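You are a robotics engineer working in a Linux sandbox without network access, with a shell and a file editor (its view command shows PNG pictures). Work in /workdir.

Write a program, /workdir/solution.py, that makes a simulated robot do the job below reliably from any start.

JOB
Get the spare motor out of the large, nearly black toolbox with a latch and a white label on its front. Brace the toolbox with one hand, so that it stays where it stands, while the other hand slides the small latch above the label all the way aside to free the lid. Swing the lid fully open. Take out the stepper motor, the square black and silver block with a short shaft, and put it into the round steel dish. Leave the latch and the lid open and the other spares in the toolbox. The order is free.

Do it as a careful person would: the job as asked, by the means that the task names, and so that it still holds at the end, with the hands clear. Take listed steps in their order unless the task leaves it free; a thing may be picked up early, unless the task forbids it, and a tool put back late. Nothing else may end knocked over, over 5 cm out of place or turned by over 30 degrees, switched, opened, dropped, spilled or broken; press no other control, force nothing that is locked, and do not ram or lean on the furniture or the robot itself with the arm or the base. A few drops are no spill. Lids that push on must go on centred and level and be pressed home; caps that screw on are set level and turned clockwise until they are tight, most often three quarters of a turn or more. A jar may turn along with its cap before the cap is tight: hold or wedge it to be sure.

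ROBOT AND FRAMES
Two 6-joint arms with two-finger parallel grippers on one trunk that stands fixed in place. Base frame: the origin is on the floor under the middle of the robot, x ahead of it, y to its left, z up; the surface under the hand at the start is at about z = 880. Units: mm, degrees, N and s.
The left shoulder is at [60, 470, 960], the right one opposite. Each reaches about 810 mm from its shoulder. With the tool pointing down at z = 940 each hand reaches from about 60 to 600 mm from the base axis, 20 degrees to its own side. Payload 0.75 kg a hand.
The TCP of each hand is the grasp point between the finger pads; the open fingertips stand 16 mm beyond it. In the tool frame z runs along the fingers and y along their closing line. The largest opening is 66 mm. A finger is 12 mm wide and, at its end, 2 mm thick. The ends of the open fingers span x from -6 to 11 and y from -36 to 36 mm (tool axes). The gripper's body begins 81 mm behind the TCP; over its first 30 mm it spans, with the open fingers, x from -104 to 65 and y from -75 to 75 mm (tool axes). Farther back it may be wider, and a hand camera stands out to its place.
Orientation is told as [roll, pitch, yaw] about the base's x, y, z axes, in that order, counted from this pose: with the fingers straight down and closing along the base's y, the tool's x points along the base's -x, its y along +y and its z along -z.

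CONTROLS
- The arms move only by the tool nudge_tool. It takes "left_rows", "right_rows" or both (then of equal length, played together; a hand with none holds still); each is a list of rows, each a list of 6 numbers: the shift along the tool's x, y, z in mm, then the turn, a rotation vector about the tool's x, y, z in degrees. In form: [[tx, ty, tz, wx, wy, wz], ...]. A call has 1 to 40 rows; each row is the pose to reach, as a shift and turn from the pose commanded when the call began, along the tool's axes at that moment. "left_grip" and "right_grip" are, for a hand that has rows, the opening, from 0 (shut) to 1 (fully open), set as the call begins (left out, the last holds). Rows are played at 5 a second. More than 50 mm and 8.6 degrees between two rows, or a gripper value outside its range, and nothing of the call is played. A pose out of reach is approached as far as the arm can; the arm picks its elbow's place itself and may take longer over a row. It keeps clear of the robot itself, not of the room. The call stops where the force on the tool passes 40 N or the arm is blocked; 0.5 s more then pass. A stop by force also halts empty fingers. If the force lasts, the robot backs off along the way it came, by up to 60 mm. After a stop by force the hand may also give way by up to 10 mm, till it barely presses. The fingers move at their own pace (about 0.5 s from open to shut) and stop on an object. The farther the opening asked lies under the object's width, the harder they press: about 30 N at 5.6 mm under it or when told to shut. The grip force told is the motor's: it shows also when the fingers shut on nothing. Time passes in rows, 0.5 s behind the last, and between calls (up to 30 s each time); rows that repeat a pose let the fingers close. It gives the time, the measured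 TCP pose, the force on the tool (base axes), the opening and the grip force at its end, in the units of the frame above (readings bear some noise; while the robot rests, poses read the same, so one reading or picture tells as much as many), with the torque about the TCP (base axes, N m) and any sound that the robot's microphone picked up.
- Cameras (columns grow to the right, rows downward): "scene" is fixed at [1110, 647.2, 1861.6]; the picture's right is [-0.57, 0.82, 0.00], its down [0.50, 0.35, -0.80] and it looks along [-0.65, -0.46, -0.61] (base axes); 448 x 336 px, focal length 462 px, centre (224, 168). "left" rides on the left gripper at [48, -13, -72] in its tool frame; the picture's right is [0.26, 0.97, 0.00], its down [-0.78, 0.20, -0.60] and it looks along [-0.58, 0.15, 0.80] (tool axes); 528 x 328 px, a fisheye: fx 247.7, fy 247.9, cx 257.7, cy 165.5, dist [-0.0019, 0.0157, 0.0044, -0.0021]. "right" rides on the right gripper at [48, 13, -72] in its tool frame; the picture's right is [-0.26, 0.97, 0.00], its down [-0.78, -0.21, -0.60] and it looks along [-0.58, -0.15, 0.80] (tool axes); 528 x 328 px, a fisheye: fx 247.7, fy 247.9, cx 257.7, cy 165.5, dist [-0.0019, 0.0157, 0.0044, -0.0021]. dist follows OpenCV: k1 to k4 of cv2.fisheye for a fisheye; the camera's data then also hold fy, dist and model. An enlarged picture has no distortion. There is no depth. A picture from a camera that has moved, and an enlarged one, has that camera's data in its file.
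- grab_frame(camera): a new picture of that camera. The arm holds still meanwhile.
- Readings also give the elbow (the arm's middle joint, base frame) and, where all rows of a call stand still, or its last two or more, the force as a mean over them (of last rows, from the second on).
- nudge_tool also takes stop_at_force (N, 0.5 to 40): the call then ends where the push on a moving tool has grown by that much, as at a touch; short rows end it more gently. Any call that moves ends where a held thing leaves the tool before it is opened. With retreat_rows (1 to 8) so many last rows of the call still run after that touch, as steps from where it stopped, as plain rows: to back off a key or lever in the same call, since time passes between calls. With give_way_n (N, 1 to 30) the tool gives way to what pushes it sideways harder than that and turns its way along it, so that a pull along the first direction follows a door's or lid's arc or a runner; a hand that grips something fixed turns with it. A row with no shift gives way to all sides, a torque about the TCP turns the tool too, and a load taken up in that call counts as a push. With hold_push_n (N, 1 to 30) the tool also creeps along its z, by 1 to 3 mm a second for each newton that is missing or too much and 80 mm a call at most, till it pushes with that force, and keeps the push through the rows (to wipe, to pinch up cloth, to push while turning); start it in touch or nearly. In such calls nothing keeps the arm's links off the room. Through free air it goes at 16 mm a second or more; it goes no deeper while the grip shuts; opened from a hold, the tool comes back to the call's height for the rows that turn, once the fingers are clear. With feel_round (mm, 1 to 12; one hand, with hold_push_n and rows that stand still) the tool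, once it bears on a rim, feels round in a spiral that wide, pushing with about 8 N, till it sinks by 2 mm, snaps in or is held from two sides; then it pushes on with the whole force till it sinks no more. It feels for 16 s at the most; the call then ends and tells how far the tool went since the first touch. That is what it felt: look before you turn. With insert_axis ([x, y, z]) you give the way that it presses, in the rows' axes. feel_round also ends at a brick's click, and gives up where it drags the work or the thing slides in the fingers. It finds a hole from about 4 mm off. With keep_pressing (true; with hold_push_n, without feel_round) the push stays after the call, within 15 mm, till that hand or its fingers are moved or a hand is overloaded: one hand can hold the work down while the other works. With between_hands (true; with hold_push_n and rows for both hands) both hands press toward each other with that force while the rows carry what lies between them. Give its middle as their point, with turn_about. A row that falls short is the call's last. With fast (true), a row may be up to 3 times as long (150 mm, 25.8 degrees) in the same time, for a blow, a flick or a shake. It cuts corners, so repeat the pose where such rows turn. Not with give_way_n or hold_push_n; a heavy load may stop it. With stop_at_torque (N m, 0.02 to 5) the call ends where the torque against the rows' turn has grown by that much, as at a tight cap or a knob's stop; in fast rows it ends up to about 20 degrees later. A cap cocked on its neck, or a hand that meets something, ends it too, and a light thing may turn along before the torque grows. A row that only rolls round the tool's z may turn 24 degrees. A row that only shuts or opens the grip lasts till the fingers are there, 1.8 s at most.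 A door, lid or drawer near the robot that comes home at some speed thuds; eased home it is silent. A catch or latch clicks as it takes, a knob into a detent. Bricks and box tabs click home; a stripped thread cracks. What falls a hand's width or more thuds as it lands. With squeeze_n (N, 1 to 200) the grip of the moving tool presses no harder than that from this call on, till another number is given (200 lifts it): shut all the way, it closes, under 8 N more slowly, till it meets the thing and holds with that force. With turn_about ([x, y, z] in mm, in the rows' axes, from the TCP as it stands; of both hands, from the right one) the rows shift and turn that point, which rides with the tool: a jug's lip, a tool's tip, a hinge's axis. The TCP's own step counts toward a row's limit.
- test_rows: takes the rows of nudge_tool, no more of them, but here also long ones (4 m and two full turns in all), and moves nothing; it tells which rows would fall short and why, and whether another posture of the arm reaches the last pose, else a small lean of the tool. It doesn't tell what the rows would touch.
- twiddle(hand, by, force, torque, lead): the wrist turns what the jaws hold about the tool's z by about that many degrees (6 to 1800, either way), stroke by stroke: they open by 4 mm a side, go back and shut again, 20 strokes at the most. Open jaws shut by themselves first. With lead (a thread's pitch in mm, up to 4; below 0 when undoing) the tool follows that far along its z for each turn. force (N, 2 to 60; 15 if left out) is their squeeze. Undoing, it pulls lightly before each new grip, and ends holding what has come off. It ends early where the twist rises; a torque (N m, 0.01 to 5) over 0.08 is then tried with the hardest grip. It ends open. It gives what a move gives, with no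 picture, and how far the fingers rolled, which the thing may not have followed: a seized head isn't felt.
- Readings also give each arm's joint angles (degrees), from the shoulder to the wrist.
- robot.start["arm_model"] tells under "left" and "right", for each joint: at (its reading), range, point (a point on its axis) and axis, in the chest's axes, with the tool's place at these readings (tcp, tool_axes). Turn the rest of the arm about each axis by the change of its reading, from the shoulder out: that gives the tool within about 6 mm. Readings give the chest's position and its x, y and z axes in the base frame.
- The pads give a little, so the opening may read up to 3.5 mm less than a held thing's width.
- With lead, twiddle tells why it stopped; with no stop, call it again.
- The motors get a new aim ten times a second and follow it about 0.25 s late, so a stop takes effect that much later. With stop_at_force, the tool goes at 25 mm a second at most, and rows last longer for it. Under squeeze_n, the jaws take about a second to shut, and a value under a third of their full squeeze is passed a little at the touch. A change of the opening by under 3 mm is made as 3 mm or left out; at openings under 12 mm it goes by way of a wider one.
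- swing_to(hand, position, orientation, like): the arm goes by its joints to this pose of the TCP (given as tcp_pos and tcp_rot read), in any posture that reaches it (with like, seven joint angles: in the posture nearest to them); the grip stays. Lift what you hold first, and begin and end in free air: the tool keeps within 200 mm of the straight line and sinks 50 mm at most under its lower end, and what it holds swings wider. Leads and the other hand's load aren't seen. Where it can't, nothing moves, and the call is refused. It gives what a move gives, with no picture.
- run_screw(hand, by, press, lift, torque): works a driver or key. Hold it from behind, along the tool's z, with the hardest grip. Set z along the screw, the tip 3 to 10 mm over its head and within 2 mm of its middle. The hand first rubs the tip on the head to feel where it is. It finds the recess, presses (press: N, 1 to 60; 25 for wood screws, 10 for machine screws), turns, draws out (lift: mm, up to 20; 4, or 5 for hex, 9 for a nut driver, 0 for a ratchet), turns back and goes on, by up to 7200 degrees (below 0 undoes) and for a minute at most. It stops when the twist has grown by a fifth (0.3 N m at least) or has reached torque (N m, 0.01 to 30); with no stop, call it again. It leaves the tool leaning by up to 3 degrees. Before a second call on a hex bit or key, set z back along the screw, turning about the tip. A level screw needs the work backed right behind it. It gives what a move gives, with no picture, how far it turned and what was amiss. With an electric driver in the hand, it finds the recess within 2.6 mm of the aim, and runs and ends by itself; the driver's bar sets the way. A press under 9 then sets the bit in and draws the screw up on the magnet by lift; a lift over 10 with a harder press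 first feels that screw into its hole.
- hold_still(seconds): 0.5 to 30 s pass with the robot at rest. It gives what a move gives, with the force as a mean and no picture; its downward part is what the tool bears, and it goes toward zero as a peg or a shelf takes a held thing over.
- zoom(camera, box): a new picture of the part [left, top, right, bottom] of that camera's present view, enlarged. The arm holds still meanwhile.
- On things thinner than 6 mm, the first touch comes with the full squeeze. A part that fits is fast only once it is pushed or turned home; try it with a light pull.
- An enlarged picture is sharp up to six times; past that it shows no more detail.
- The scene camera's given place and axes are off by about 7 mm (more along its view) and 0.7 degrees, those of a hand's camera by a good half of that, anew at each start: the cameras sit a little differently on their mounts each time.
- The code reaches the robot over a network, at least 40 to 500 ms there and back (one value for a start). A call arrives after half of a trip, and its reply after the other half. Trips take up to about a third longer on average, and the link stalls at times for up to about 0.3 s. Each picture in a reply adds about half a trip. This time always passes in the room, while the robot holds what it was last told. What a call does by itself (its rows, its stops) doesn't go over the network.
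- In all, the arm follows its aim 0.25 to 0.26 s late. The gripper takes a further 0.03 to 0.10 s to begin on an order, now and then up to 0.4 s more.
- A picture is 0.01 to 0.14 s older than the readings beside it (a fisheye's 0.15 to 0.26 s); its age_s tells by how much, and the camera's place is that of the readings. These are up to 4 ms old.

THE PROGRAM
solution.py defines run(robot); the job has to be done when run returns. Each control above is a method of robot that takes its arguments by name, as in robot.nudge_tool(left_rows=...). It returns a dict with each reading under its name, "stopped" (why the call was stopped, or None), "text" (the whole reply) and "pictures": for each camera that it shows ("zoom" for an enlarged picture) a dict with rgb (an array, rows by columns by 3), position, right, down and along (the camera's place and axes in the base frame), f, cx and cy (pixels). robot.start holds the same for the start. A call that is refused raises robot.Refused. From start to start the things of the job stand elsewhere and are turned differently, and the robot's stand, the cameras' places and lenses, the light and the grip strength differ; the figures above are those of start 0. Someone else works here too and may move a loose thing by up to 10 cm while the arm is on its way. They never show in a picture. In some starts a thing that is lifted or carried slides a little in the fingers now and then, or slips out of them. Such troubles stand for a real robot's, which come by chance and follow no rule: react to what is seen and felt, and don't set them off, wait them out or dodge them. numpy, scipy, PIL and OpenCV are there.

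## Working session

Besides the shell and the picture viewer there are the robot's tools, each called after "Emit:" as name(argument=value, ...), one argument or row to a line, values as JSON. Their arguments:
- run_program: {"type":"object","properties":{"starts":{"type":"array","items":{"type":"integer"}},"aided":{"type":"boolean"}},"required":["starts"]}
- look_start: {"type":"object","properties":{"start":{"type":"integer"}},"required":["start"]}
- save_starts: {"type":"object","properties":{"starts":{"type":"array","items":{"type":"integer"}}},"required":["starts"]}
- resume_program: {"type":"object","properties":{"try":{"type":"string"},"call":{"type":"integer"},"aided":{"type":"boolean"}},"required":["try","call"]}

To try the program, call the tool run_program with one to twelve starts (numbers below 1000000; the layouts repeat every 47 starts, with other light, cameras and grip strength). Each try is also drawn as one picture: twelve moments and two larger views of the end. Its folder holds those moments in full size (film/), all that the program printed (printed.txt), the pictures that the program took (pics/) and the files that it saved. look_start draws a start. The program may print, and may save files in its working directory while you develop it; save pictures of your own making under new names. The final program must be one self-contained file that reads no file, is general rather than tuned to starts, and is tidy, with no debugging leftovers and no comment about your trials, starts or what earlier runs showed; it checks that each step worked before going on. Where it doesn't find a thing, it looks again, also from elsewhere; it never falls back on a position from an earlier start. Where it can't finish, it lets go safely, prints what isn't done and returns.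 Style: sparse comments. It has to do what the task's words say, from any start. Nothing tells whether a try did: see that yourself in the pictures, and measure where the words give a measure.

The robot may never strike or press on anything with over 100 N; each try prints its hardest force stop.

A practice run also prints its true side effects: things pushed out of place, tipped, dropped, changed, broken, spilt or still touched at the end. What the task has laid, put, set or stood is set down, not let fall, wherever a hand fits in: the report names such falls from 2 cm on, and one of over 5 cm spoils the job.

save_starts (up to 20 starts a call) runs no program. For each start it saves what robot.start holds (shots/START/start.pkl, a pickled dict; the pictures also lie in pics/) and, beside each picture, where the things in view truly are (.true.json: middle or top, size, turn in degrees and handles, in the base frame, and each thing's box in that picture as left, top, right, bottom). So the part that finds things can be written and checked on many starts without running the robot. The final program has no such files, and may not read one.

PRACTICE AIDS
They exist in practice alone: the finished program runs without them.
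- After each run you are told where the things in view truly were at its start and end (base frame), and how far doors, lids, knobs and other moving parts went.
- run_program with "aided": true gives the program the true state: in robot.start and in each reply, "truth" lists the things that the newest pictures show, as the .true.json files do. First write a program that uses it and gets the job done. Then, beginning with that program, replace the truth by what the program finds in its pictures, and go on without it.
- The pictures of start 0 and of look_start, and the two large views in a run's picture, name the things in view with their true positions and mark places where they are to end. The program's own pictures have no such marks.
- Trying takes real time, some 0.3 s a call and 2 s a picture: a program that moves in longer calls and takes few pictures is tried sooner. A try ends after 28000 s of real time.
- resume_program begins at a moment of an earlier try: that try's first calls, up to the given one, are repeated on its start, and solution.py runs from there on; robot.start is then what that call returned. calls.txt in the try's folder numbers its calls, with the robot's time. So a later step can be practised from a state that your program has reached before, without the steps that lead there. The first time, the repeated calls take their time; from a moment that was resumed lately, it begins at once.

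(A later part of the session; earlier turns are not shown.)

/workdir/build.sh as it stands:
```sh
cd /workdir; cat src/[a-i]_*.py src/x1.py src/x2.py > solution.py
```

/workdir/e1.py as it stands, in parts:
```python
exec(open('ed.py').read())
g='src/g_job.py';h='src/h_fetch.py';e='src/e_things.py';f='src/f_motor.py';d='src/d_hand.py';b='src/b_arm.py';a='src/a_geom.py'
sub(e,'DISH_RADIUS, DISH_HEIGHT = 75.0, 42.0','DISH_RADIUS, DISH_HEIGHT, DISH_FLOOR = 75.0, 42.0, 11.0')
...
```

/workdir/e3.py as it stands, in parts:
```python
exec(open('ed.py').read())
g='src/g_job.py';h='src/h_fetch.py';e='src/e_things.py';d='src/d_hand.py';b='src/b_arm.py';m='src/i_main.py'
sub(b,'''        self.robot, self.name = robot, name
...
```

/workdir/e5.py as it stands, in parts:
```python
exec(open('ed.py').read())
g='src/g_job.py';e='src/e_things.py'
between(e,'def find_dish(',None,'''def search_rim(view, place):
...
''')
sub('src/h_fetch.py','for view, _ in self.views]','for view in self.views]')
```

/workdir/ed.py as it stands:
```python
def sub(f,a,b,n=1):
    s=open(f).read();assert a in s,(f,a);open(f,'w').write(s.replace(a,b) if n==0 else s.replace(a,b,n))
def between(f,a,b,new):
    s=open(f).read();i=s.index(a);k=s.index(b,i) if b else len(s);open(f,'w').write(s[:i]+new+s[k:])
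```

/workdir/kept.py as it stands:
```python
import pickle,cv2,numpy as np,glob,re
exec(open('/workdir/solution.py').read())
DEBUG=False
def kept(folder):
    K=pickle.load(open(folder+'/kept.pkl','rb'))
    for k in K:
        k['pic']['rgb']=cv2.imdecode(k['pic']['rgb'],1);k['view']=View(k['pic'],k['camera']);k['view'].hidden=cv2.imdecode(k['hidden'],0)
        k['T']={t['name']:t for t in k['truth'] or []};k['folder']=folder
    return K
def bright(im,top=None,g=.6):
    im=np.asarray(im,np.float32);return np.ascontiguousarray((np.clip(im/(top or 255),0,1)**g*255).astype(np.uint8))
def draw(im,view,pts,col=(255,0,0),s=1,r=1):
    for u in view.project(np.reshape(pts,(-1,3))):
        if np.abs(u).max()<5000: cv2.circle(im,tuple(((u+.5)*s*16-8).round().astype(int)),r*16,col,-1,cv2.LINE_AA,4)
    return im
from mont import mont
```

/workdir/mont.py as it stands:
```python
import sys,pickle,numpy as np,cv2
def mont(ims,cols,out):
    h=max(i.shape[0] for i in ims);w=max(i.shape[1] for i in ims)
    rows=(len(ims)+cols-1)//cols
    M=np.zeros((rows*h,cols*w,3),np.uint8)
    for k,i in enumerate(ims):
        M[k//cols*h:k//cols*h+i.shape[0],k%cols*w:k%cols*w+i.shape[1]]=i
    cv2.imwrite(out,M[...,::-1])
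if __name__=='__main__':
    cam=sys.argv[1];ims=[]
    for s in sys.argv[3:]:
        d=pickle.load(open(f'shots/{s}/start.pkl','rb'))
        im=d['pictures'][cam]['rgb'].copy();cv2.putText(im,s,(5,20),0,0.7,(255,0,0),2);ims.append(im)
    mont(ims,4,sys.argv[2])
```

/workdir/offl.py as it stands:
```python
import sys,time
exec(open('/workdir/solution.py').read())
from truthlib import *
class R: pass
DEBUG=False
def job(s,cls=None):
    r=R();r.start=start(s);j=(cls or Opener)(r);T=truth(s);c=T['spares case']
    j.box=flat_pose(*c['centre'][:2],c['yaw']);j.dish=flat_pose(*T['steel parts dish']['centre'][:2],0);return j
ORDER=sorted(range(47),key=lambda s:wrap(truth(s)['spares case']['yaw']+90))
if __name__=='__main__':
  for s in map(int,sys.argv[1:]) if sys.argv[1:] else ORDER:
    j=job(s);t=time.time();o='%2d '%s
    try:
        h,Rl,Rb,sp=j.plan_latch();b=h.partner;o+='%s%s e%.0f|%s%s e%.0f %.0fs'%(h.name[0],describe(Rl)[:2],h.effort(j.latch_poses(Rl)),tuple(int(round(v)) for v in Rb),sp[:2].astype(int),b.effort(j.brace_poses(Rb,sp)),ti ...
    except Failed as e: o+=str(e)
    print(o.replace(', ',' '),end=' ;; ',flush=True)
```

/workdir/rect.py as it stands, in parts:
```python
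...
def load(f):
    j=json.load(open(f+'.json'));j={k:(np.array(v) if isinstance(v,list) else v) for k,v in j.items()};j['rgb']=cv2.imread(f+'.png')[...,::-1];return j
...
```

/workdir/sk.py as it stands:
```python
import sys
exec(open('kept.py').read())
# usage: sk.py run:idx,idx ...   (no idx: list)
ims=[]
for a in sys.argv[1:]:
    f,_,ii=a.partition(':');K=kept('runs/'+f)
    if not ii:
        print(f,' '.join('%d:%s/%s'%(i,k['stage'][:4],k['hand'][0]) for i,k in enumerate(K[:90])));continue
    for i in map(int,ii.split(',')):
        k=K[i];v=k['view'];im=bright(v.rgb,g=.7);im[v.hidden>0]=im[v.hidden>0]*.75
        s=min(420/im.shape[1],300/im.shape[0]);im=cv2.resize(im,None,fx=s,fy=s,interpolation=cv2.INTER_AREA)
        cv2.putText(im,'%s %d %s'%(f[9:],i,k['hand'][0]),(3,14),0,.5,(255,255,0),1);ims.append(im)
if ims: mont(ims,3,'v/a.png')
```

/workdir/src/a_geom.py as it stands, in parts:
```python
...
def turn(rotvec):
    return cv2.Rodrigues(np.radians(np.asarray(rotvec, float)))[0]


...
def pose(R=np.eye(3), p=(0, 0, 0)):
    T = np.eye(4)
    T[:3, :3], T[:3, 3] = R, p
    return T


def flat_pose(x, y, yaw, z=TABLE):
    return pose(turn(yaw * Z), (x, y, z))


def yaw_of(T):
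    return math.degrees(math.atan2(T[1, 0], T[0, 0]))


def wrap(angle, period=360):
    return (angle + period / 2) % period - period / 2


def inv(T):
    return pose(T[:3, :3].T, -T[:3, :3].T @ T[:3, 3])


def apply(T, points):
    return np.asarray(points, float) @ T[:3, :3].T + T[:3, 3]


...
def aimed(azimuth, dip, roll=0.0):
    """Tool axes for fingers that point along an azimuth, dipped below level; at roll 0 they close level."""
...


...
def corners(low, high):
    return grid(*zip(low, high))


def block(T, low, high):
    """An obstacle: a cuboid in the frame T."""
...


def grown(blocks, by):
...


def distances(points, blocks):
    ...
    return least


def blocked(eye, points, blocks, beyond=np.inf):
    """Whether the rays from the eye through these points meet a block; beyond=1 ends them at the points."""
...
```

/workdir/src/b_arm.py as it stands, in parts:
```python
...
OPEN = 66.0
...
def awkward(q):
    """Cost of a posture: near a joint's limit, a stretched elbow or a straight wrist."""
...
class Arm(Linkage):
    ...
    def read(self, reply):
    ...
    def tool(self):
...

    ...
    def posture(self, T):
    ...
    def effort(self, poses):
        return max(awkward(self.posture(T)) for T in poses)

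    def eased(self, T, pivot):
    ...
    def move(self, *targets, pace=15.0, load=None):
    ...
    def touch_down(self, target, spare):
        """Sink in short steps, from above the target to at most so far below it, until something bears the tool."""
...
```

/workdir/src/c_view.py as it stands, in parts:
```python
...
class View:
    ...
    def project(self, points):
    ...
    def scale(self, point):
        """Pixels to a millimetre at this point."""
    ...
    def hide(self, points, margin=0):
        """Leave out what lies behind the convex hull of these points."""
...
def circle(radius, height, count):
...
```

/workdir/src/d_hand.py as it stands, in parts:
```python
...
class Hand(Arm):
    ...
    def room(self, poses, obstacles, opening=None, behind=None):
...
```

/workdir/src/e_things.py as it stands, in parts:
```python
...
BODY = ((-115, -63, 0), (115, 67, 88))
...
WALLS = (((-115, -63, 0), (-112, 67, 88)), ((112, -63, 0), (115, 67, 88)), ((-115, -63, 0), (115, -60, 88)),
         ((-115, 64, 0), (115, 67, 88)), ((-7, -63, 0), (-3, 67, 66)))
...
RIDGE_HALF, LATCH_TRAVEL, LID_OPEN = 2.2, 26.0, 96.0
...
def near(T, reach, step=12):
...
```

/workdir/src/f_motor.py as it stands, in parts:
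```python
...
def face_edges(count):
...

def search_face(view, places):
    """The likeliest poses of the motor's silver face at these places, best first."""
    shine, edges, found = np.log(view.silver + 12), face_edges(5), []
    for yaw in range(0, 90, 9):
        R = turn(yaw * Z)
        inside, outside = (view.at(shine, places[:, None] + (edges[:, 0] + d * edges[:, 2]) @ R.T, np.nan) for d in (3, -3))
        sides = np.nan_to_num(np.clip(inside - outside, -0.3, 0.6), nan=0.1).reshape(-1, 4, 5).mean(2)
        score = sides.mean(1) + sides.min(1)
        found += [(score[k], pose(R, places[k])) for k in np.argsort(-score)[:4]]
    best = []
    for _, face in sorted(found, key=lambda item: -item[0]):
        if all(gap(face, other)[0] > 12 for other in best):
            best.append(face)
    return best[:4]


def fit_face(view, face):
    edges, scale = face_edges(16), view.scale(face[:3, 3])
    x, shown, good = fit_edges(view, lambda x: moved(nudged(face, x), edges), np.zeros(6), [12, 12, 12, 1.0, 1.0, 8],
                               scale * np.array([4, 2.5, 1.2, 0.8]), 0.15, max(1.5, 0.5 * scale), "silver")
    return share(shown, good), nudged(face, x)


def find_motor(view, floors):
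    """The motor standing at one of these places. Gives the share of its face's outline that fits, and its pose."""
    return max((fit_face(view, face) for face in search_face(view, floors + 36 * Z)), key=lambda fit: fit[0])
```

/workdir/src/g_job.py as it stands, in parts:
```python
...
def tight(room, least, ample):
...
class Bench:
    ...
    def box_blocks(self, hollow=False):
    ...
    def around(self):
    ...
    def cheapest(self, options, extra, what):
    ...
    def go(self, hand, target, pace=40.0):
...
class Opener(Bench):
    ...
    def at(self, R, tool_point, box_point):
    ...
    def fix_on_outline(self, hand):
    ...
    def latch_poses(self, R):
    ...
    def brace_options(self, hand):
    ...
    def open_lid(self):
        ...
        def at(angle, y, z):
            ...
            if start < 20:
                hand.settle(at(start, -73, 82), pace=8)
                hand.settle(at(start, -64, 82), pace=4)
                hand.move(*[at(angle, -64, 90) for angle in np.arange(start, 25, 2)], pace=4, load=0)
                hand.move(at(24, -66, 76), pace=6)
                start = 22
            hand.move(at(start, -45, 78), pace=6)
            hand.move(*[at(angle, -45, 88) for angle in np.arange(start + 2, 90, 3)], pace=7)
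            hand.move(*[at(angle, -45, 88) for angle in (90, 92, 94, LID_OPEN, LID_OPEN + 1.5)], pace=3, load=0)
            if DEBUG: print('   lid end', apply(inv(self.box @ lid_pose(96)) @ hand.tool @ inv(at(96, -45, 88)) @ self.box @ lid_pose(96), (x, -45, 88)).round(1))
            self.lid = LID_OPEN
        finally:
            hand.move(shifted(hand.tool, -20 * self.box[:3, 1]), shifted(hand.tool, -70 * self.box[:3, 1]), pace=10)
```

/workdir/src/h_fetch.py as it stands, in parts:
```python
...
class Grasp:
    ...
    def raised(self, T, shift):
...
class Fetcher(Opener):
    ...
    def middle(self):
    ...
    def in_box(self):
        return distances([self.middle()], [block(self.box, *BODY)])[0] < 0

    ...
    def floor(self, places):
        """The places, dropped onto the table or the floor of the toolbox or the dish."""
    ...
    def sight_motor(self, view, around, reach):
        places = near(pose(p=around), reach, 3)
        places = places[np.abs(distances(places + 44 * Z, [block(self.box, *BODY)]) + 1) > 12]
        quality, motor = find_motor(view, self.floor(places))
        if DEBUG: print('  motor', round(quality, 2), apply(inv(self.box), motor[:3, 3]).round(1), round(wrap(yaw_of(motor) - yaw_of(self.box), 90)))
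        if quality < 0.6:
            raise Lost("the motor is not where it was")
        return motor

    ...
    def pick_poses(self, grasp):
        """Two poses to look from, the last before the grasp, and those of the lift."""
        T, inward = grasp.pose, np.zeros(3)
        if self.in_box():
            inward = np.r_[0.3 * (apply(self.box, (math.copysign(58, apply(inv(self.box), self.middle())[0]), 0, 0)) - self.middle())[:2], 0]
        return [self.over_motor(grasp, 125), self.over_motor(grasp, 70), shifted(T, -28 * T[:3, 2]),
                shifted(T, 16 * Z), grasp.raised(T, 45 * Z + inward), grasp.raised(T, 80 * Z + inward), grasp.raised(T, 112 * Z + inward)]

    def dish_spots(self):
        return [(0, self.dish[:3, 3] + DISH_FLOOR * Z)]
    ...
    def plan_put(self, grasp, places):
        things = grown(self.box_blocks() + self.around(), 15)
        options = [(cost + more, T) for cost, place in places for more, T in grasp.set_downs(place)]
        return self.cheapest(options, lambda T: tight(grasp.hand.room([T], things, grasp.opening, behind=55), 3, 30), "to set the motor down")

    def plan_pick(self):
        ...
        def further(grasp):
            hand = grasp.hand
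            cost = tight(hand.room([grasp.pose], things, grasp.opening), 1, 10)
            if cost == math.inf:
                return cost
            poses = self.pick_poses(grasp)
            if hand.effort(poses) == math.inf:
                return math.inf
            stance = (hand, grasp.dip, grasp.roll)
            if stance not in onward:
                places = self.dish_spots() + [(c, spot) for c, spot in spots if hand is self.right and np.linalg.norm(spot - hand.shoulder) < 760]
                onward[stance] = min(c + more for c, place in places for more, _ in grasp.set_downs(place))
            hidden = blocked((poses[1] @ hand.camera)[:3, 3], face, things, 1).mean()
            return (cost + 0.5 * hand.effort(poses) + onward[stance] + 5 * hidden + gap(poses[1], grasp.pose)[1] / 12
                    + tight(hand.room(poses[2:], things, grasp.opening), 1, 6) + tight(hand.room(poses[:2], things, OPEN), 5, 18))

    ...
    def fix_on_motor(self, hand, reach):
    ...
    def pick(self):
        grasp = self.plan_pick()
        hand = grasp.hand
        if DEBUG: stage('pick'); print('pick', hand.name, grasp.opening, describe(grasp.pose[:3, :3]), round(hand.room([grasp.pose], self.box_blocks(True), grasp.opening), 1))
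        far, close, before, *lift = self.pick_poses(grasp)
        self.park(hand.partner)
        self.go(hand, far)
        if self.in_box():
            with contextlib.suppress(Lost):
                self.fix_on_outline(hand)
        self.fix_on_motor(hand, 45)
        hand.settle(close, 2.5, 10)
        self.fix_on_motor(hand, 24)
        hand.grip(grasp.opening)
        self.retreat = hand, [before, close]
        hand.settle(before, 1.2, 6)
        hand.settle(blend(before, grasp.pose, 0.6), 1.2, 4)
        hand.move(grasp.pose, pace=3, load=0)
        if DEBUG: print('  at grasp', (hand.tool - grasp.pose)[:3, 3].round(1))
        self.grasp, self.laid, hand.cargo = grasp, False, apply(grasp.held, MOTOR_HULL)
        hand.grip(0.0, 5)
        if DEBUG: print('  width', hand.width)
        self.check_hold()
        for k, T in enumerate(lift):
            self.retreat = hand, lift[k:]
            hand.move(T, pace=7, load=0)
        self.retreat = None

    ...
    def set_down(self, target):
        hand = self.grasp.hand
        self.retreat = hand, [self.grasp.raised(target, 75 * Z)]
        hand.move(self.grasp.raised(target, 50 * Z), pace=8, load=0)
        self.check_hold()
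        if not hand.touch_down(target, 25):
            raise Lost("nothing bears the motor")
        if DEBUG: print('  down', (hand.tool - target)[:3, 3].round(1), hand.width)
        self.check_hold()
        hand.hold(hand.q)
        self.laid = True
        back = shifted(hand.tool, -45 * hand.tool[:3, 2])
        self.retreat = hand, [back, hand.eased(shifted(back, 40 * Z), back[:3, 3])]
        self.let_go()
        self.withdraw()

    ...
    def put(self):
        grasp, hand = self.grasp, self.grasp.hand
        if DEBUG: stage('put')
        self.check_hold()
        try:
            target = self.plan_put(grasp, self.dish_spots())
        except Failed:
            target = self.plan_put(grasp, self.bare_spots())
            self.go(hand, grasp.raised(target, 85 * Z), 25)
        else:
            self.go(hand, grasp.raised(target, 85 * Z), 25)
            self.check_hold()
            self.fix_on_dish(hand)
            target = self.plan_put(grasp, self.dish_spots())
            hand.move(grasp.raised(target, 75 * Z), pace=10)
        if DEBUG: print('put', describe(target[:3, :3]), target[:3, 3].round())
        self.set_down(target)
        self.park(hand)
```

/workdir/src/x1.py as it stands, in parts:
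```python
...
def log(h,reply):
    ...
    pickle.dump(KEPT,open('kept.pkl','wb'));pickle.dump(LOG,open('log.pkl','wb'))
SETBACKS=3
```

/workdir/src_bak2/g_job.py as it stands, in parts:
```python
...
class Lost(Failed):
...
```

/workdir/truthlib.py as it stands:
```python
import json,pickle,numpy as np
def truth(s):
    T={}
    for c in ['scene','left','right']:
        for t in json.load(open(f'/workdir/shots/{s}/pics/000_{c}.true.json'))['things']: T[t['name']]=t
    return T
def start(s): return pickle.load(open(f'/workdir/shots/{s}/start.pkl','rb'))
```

```bash
cd /workdir; python3 - <<'E'
exec(open('kept.py').read())
for r in ('024_start112','024_start100'):
    K=kept('runs/'+r);print(r,[(i,k['stage'][:4]) for i,k in enumerate(K) if k['stage'][:4] in('pick','seek')])
E
sed -n '/== put/,$p' runs/024_start110/out.txt | tail -n +45 | grep -v 'settle\|sight\|label\|  dish [lr]' | cut -c1-100 | head -40 | tr '\n' '|' | sed 's/  */ /g'
```

```text
024_start112 [(21, 'seek'), (22, 'seek'), (23, 'pick'), (24, 'pick'), (31, 'seek'), (32, 'seek'), (33, 'pick'), (34, 'pick'), (49, 'seek'), (50, 'seek'), (51, 'pick'), (52, 'pick'), (59, 'seek'), (60, 'seek'), (61, 'pick'), (62, 'pick')]
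024_start100 [(22, 'seek'), (23, 'seek'), (24, 'pick'), (25, 'pick'), (26, 'pick'), (33, 'seek'), (34, 'seek'), (35, 'pick'), (36, 'pick'), (37, 'pick'), (44, 'seek'), (45, 'seek'), (46, 'pick'), (47, 'pick'), (48, 'pick'), (50, 'seek'), (51, 'seek')]
 at grasp [ 0.2 0.2 -0.7]| width 34.6|== put|plan to set the motor down 1.4| dish 0.56 [-1. -5. 1.]|plan to set the motor down 1.4|Setback: the left hand cannot reach|== survey|SURVEY box [ 367. -175.] -71 dish [435. 153.] lid 96.0|== put|plan to set the motor down 1.5| dish 0.77 [ 4. -8. -3.]|plan to set the motor down 1.8|Setback: the left hand cannot reach|== survey|SURVEY box [ 367. -174.] -71 dish [435. 153.] lid 96.0|== put|plan to set the motor down 1.6| dish 0.72 [ 4. -12. -8.]|plan to set the motor down 1.6|Setback: the left hand cannot reach|plan to set the motor down 0.1| touch 8 [-0.1 0.5 7.3]| touch 4 [-0.2 -0.2 3.5]| touch 0 [ 0.3 -0.5 -0.9]| touch -4 [-0.5 -0.4 -4.2]| touch -8 [ 1.6 -1.2 -4.9]| touch -12 [ 3.2 -2. -5.2]| down [ 3.2 -2. -5.2] 34.6|Not done: the motor is not in the dish|
```

```bash
cd /workdir; python3 sk.py 024_start112:22,23,24 024_start100:25,26,48
```

```text
(no output)
```

View /workdir/v/a.png

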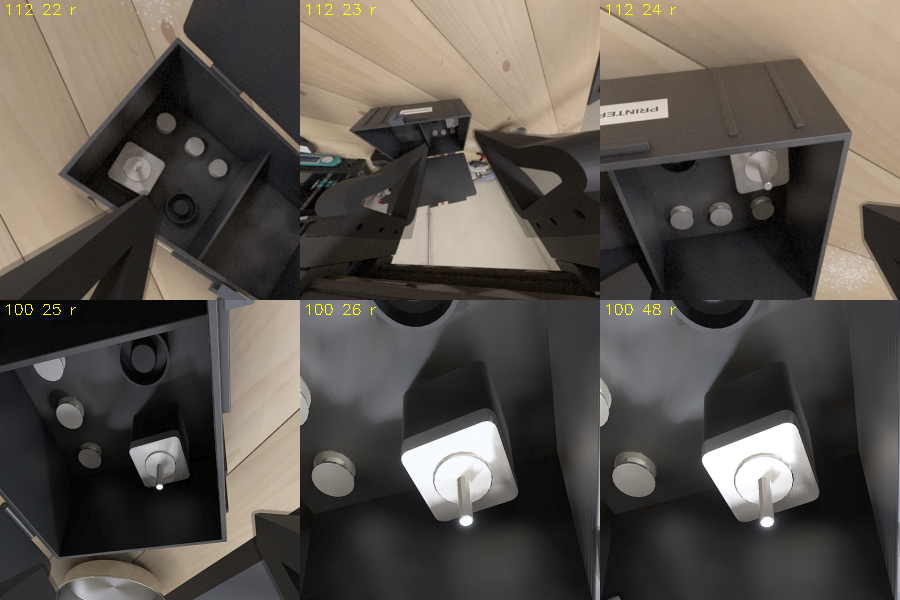

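```bash
cd /workdir; cat kept.py; cat > t18.py <<'E'
import sys
exec(open('kept.py').read())
ims=[]
for a in sys.argv[1:]:
    f,_,ii=a.partition(':');K=kept('runs/'+f)
    for i in map(int,ii.split(',')):
        k=K[i];v=k['view'];box=k['box'];m=box@flat_pose(-84,-21,6,39)
        for low,high in WALLS:
            if blocked(v.camera[:3,3],apply(m,1.4*face_edges(3)[:,0]),[block(box,low,high)],1).any(): v.hide(apply(box,corners(low,high)),2*v.scale(m[:3,3]))
        pl=near(m,24,3)+3*Z
        c=search_face(v,pl+36*Z);fits=[fit_face(v,x) for x in c]
        print(f,i,[(apply(inv(box),x[:3,3]).round().tolist(),round(yaw_of(inv(box)@x)%90),round(q,2)) for x,(q,_) in zip(c,fits)],round(fit_face(v,m)[0],2))
        im=np.repeat(np.clip((np.log(v.silver+12)-2.5)*80,0,255)[...,None],3,2).astype('uint8');im[v.hidden>0,0]=90
        for x,col in ((c[0],(255,255,0)),(max(fits,key=lambda f:f[0])[1],(0,255,0))):
            for u in v.project(apply(x,face_edges(16)[:,0])): cv2.circle(im,tuple(int(t) for t in u),1,col,-1)
        ims.append(cv2.resize(im,None,fx=330/im.shape[0],fy=330/im.shape[0],interpolation=cv2.INTER_AREA))
mont(ims,3,'v/a.png')
E
sh build.sh; python3 t18.py 024_start112:24 024_start100:26,48
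```

```text
import pickle,cv2,numpy as np,glob,re
exec(open('/workdir/solution.py').read())
DEBUG=False
def kept(folder):
    K=pickle.load(open(folder+'/kept.pkl','rb'))
    for k in K:
        k['pic']['rgb']=cv2.imdecode(k['pic']['rgb'],1);k['view']=View(k['pic'],k['camera']);k['view'].hidden=cv2.imdecode(k['hidden'],0)
        k['T']={t['name']:t for t in k['truth'] or []};k['folder']=folder
    return K
def bright(im,top=None,g=.6):
    im=np.asarray(im,np.float32);return np.ascontiguousarray((np.clip(im/(top or 255),0,1)**g*255).astype(np.uint8))
def draw(im,view,pts,col=(255,0,0),s=1,r=1):
    for u in view.project(np.reshape(pts,(-1,3))):
        if np.abs(u).max()<5000: cv2.circle(im,tuple(((u+.5)*s*16-8).round().astype(int)),r*16,col,-1,cv2.LINE_AA,4)
    return im
from mont import mont
024_start112 24 [([-82.0, -18.0, 39.0], 3, np.float64(0.79))] 0.79
024_start100 26 [([-80.0, -21.0, 39.0], 88, np.float64(0.71))] 0.94
024_start100 48 [([-78.0, -19.0, 39.0], 8, np.float64(0.71))] 0.94
```

View /workdir/v/a.png

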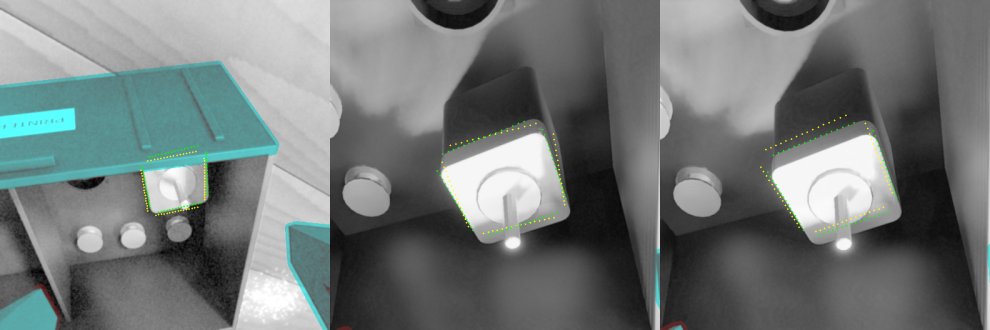

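```bash
cd /workdir; sed -n '/== seek/,$p' runs/024_start111/out.txt | grep -v 'settle\|sight\|label\|  dish [lr]\|touch\|^plan\|anchor\|outline' | cut -c1-100 | head -42 | tr '\n' '|' | sed 's/  */ /g'; echo; grep -l 'not in the fingers' runs/*/out.txt; grep -h REPLY runs/02[234]*/out.txt | cut -c1-70 | sort | uniq -c | sort -rn | head
```

```text
== seek| motor 0.98 [-83.9 -22.1 41.8] 6| body 0.6 [-83.8 -22.6 39. ]|== pick|pick right 16.0 (49, 55, 0) 6.3| motor 0.94 [-82.7 -22.2 41.5] 6| shift [ 0.9 0.7 -2.5] -0.3| motor 0.94 [-85. -20.5 37.9] 6| shift [-1.9 0.3 1.1] -0.1| at grasp [ 1.8 -1.2 0.1]| width 4.2|== put|put (42, 55, 0) [278. 38. 938.]| down [ 2. 1.8 -0.2] 4.2|== seek| motor 0.98 [ 53.4 -189. 36.4] -2|== pick|pick left 58.0 (43, 85, 0) 10.5| motor 0.98 [ 53.6 -190.9 37. ] -2| shift [ 1.5 -1.4 -1. ] -0.3| motor 0.98 [ 53.5 -188.2 33.6] -2| shift [-0.4 0.5 2.4] 0.1| at grasp [ 0.1 -0.3 0.4]| width 0.0|Setback: the motor is not in the fingers|== survey|SURVEY box [448. -52.] -135 dish [378. 244.] lid 96.0|== seek| motor 0.98 [ 108.3 -136. 33.8] -15|== pick|pick left 58.0 (-60, 70, 0) 9.3| motor 0.86 [ 106.2 -134.7 34. ] -15| shift [-3. 0.6 2. ] 0.0| motor 0.89 [ 108. -136.8 35.3] -15| shift [-0.2 0.4 0.7] -0.3| at grasp [ 0.1 0.2 -1.3]| width 34.4|== put| dish 0.61 [ 8. -1. -5.]|put (-60, 78, 0) [386. 243. 920.]| down [ 1.5 -1.9 1.8] 34.4|== seek|
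runs/024_start110/out.txt
runs/024_start111/out.txt
      1 REPLY time_s: 569.6 left_tcp_pos: [452.1, 8.6, 1029.9] left_tcp_rot: [
      1 REPLY time_s: 564.1 left_tcp_pos: [471.8, -17.6, 1021.7] left_tcp_rot:
      1 REPLY time_s: 561.6 left_tcp_pos: [449.9, -91.6, 1022.5] left_tcp_rot:
      1 REPLY time_s: 559.2 left_tcp_pos: [423.0, -149.4, 1020.2] left_tcp_rot
      1 REPLY time_s: 553.3 left_tcp_pos: [375.6, -220.0, 1027.4] left_tcp_rot
      1 REPLY time_s: 551.8 left_tcp_pos: [407.7, -176.4, 1030.0] left_tcp_rot
      1 REPLY time_s: 353.4 left_tcp_pos: [358.8, -186.3, 1020.7] left_tcp_rot
      1 REPLY time_s: 321.0 left_tcp_pos: [407.5, -142.0, 1020.7] left_tcp_rot
      1 REPLY left stopped in row 3 (left hand): the force on the tool passed 
      1 REPLY left stopped in row 1 (left hand): the force on the tool passed 
```

```bash
cd /workdir; python3 - <<'E'
exec(open('ed.py').read())
f='src/f_motor.py'
between(f,"def search_face(","def fit_face(",'''def peaks(scores, places, yaws, period, count):
    """Poses at the highest of the scores by yaw and place, kept apart."""
    for _ in range(count):
        i, k = np.unravel_index(scores.argmax(), scores.shape)
        yield pose(turn(yaws[i] * Z), places[k])
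        far = np.linalg.norm(places - places[k], axis=1)
        scores -= 0.15 * (far < 14) + 9 * np.outer(np.abs(wrap(yaws - yaws[i], period)) < 14, far < 5)


def search_face(view, places):
    """The likeliest poses of the motor's silver face at these places."""
    shine, edges, yaws, scores = np.log(view.silver + 12), face_edges(5), np.arange(0, 90, 9), []
    for yaw in yaws:
        inside, outside = (view.at(shine, places[:, None] + (edges[:, 0] + d * edges[:, 2]) @ turn(yaw * Z).T, np.nan) for d in (3, -3))
        sides = np.nan_to_num(np.clip(inside - outside, -0.3, 0.6), nan=0.15).reshape(-1, 4, 5).mean(2)
        scores.append(sides.mean(1) + sides.min(1))
    return list(peaks(np.array(scores), places, yaws, 90, 10))


''')
between(f,"def find_motor(","ZZZZ" if False else "    return max((fit_face",'''def find_motor(view, floors, expected):
    """The motor standing at one of these places. Gives the share of its face's outline that fits, and its pose."""
''')
sub(f,"search_face(view, floors + 36 * Z))","search_face(view, floors + 36 * Z) + expected)")
f='src/h_fetch.py'
sub(f,"find_motor(view, self.floor(places))","find_motor(view, self.floor(places), [] if self.motor is None else [self.motor])")
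sub(f,"""        if self.in_box():
            with contextlib.suppress(Lost):
                self.fix_on_outline(hand)
        self.fix_on_motor(hand, 45)
""","""        if self.in_box():
            with contextlib.suppress(Lost):
                self.fix_on_outline(hand)
        with contextlib.suppress(*[Lost] * self.in_box()):
            self.fix_on_motor(hand, 45)
""")
sub(f,"self.fix_on_motor(hand, 24)","self.fix_on_motor(hand, 27)")
sub(f,"return distances([self.middle()], [block(self.box, *BODY)])[0] < 0","return bool(distances([self.middle()], [block(self.box, *BODY)])[0] < 0)")
sub(f,"""            hidden = blocked((poses[1] @ hand.camera)[:3, 3], face, things, 1).mean()
""","""            hidden = sum(weight * blocked((T @ hand.camera)[:3, 3], face, things, 1).mean() for T, weight in zip(poses, (0.3, 1)))
""")
sub(f,"            hand.move(grasp.raised(target, 75 * Z), pace=10)\n","            self.go(hand, grasp.raised(target, 75 * Z), 15)\n")
sub(f,"""        return self.cheapest(options, lambda T: tight(grasp.hand.room([T], things, grasp.opening, behind=55), 3, 30), "to set the motor down")
""","""
        def further(T):
            return tight(hand.room([T], things, grasp.opening, behind=55), 3, 30) + 0.1 * hand.effort([T, *(grasp.raised(T, z * Z) for z in (50, 85))])

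        return self.cheapest(options, further, "to set the motor down")
""")
sub(f,"        things = grown(self.box_blocks() + self.around(), 15)\n","        hand, things = grasp.hand, grown(self.box_blocks() + self.around(), 15)\n")
sub(f,"""        if not hand.touch_down(target, 25):
            raise Lost("nothing bears the motor")
""","""        if not hand.touch_down(target, 25) or hand.tool[2, 3] > target[2, 3] + 20:
            raise Lost("the motor does not come to rest where it should")
""")
f='src/b_arm.py'
sub(f,"        return max(awkward(self.posture(T)) for T in poses)\n","""        postures = [self.posture(T) for T in poses]
        worst = max(map(awkward, postures))
        return worst if worst == math.inf or np.abs(np.diff(postures, axis=0)).max(initial=0) < 150 else math.inf
""")
sub('src/g_job.py',"LID_OPEN, LID_OPEN + 1.5)]","LID_OPEN, LID_OPEN + 2.5)]")
E
sh build.sh; sed -i 's/c=search_face(v,pl+36\*Z);/c=search_face(v,pl+36*Z)[:10];/;s/for x,(q,_) in zip(c,fits)\]/for x,(q,_) in zip(c,fits)][:0],[round(float(q),2) for q,_ in fits]/' t18.py; python3 t18.py 024_start112:24 024_start100:26,48; python3 offl.py
```

```text
024_start112 24 [] [0.79, 0.35, 0.18, 0.24, 0.18, 0.24, 0.79, 0.18, 0.11, 0.18] 0.79
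024_start100 26 [] [0.71, 0.94, 0.28, 0.26, 0.94, 0.22, 0.71, 0.2, 0.12, 0.08] 0.94
024_start100 48 [] [0.71, 0.69, 0.25, 0.94, 0.94, 0.12, 0.69, 0.15, 0.17, 0.17] 0.94
21 l(78 37) e0|(-123 45 90)[-72 -42] e0 9s ;; 39 l(78 37) e0|(-142 36 90)[-25 -22] e0 8s ;; 41 l(78 37) e0|(232 45 -90)[  0 -22] e0 8s ;; 20 l(78 37) e0|(235 45 90)[-72 -42] e0 9s ;; 27 l(71 37) e0|(210 45 90)[-25 -22] e0 7s ;; 42 l(71 31) e0|(209 66 0)[ 50 -22] e0 9s ;; 40 l(57 31) e0|(192 66 0)[ 72 -42] e0 10s ;; 17 l(64 31) e0|(196 66 0)[ 50 -22] e0 8s ;; 24 l(85 44) e0|(214 36 90)[-25 -22] e0 11s ;; 19 l(85 37) e1|(203 45 90)[-50 -22] e0 8s ;;  7 l(85 25) e0|(204 66 0)[-50 -42] e0 10s ;; 34 l(78 44) e0|(196 36 90)[ 50 -22] e0 8s ;; 15 l(78 31) e0|(184 45 90)[-50 -22] e0 11s ;; 22 l(71 31) e0|(167 45 90)[ 50 -22] e0 10s ;; 10 r(85 37) e0|(20 28 -90)[-72 -42] e0 3s ;;  5 r(85 37) e0|(21 28 -90)[-72 -42] e0 3s ;; 30 r(85 37) e0|(16 36 -90)[-72 -42] e0 3s ;;  8 r(78 37) e0|(10 36 -90)[-72 -42] e0 5s ;;  9 r(85 31) e0|(24 36 -90)[-72 -42] e0 3s ;; 23 r(85 37) e0|(20 36 -90)[-72 -42] e0 4s ;; 12 r(85 31) e0|(11 66 0)[-72 -42] e0 7s ;; 36 r(78 37) e0|(1 36 -90)[-72 -42] e0 3s ;;  0 r(78 37) e0|(2 36 -90)[-72 -42] e0 4s ;;  4 r(78 37) e0|(-7 45 -90)[-72 -42] e0 5s ;; 28 r(78 37) e0|(-8 36 -90)[-72 -42] e0 2s ;; 16 r(78 37) e0|(-13 36 -90)[-72 -42] e0 2s ;; 35 r(78 37) e0|(-3 45 -90)[-72 -42] e0 6s ;; 14 r(78 37) e0|(-3 36 -90)[-72 -42] e0 2s ;; 11 r(71 37) e0|(1 36 -90)[-72 -42] e1 2s ;; 13 r(71 37) e0|(-12 36 -90)[-72 -42] e1 2s ;; 46 r(71 37) e0|(-1 28 -90)[-72 -42] e0 1s ;; 44 r(71 37) e0|(-6 28 -90)[-72 -42] e1 2s ;; 18 r(64 37) e0|(-9 28 -90)[-72 -42] e0 2s ;; 29 r(71 37) e0|(-19 36 -90)[-72 -42] e0 3s ;; 33 r(64 25) e1|(11 28 -90)[-72 -42] e0 2s ;; 37 r(71 37) e0|(-5 45 -90)[-72 -42] e0 4s ;;  6 r(85 44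) e2|(1 28 90)[-72 -42] e0 2s ;; 26 r(85 44) e1|(5 28 90)[-72 -42] e0 1s ;;  3 r(85 44) e1|(5 28 -90)[-72 -42] e1 1s ;; 31 r(85 44) e0|(-9 28 90)[-72 -42] e0 1s ;; 32 r(85 37) e0|(-17 28 -90)[-72 -42] e0 1s ;;  1 r(64 31) e0|(-58 36 -90)[-72 -22] e2 4s ;; 45 r(78 37) e0|(-68 58 0)[-72 -42] e0 9s ;; 25 r(78 37) e0|(-54 36 -90)[-50 -22] e0 4s ;;  2 r(71 37) e0|(-70 36 90)[ 50 -22] e0 7s ;; 43 found no way to the latch with the toolbox braced ;; 38 r(22 44) e3|(-71 36 -90)[ 25 -22] e1 2s ;; 
```

```bash
cd /workdir; cat > t19.py <<'E'
exec(open('offl.py').read().split("if __name__")[0])
j=job(43)
o=j.brace_options(j.left);print(len(o),[(round(c,1),np.round(p[0]).tolist(),p[1][:2].tolist()) for c,p in sorted(o,key=lambda o:o[0])[:5]])
for az in (22,36,50,64,78):
    R=aimed(az,31);print(az,j.right.effort(j.latch_poses(R)),j.right.effort(j.latch_poses(R))<99 and round(j.right.room(j.latch_poses(R),j.around(),OPEN)))
for s in range(47):
    T=truth(s)
    if 'printer door' in T: d=T['printer door'];print(s,[int(v) for v in d['pivot'][:2]],[int(v) for v in d['handles'][0]],int(d['now']),end='; ')
E
python3 t19.py; python3 -c "
from PIL import Image
import glob
Image.open(glob.glob('shots/43/pics/*scene.png')[0]).resize((672,504)).save('v/a.png')"
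```

```text
0 []
22 0.0 -42
36 0.0 -54
50 0.0 -79
64 6.10569163318077 -99
78 inf False
```

View /workdir/v/a.png

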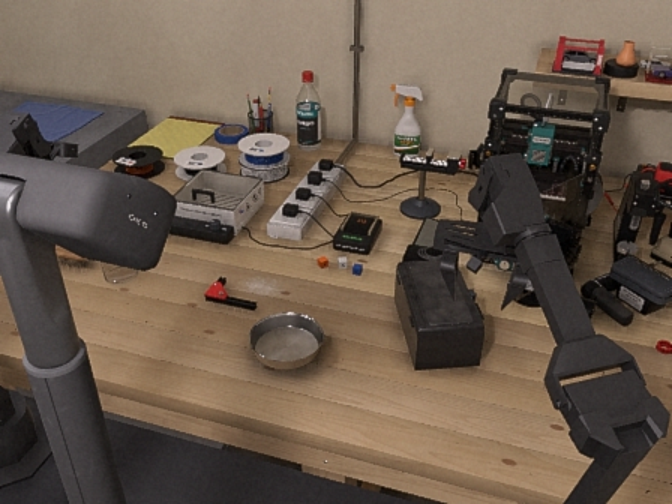

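```bash
cd /workdir; python3 - <<'E'
import pickle,glob
seen=set()
for f in sorted(glob.glob('runs/*/kept.pkl')):
    try: K=pickle.load(open(f,'rb'))
    except Exception: continue
    s=int(f.split('start')[1].split('/')[0])
    T={t['name']:t for k in K if isinstance(k,dict) for t in k.get('truth') or []}
    if 'printer door' in T and s not in seen:
        seen.add(s);d=T['printer door'];print(s,s%47,d['centre'],d.get('pivot'),d.get('handles'),d['now'],T.get('blue test cube',{}).get('centre'))
from truthlib import *
import collections
for n in ('blue test cube','glass wash jar'):
  print(n,collections.Counter(tuple(truth(s)[n]['centre'][:2]) for s in range(47) if n in truth(s)), truth(43).get(n,{}).get('centre'))
print([k for k in truth(43)])
E
```

```text
38 38 [743.0, -471.0, 1053.0] [844.0, -533.0, 880.0] [[657.0, -430.0, 1040.0]] 57.1 [722.0, -52.0, 890.0]
46 46 [793.0, -471.0, 1053.0] [894.0, -533.0, 880.0] [[707.0, -430.0, 1040.0]] 57.1 [772.0, -52.0, 890.0]
43 43 [745.0, -417.0, 1053.0] [844.0, -483.0, 880.0] [[661.0, -373.0, 1040.0]] 54.9 [722.0, -2.0, 890.0]
100 6 [793.0, -421.0, 1053.0] [894.0, -483.0, 880.0] [[707.0, -380.0, 1040.0]] 57.1 [772.0, -2.0, 890.0]
105 11 [793.0, -271.0, 1053.0] [894.0, -333.0, 880.0] [[707.0, -230.0, 1040.0]] 57.1 None
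107 13 [743.0, -421.0, 1053.0] [844.0, -483.0, 880.0] [[657.0, -380.0, 1040.0]] 57.1 None
112 18 [743.0, -471.0, 1053.0] [844.0, -533.0, 880.0] [[657.0, -430.0, 1040.0]] 57.1 [722.0, -52.0, 890.0]
blue test cube Counter() None
glass wash jar Counter({(540.0, 520.0): 11, (540.0, 470.0): 7, (540.0, 570.0): 6, (590.0, 520.0): 4, (590.0, 470.0): 4, (590.0, 570.0): 4, (540.0, 420.0): 3, (590.0, 670.0): 1, (540.0, 620.0): 1}) [540.0, 520.0, 925.0]
['spares case', 'spares case latch', 'spares case lid', 'steel parts dish', 'glass wash jar', 'frame corner', 'wire brush']
```

```bash
cd /workdir; sed -i 's/^SETBACKS=3/SETBACKS=4/' src/x1.py; sh build.sh
```

```text
(no output)
```

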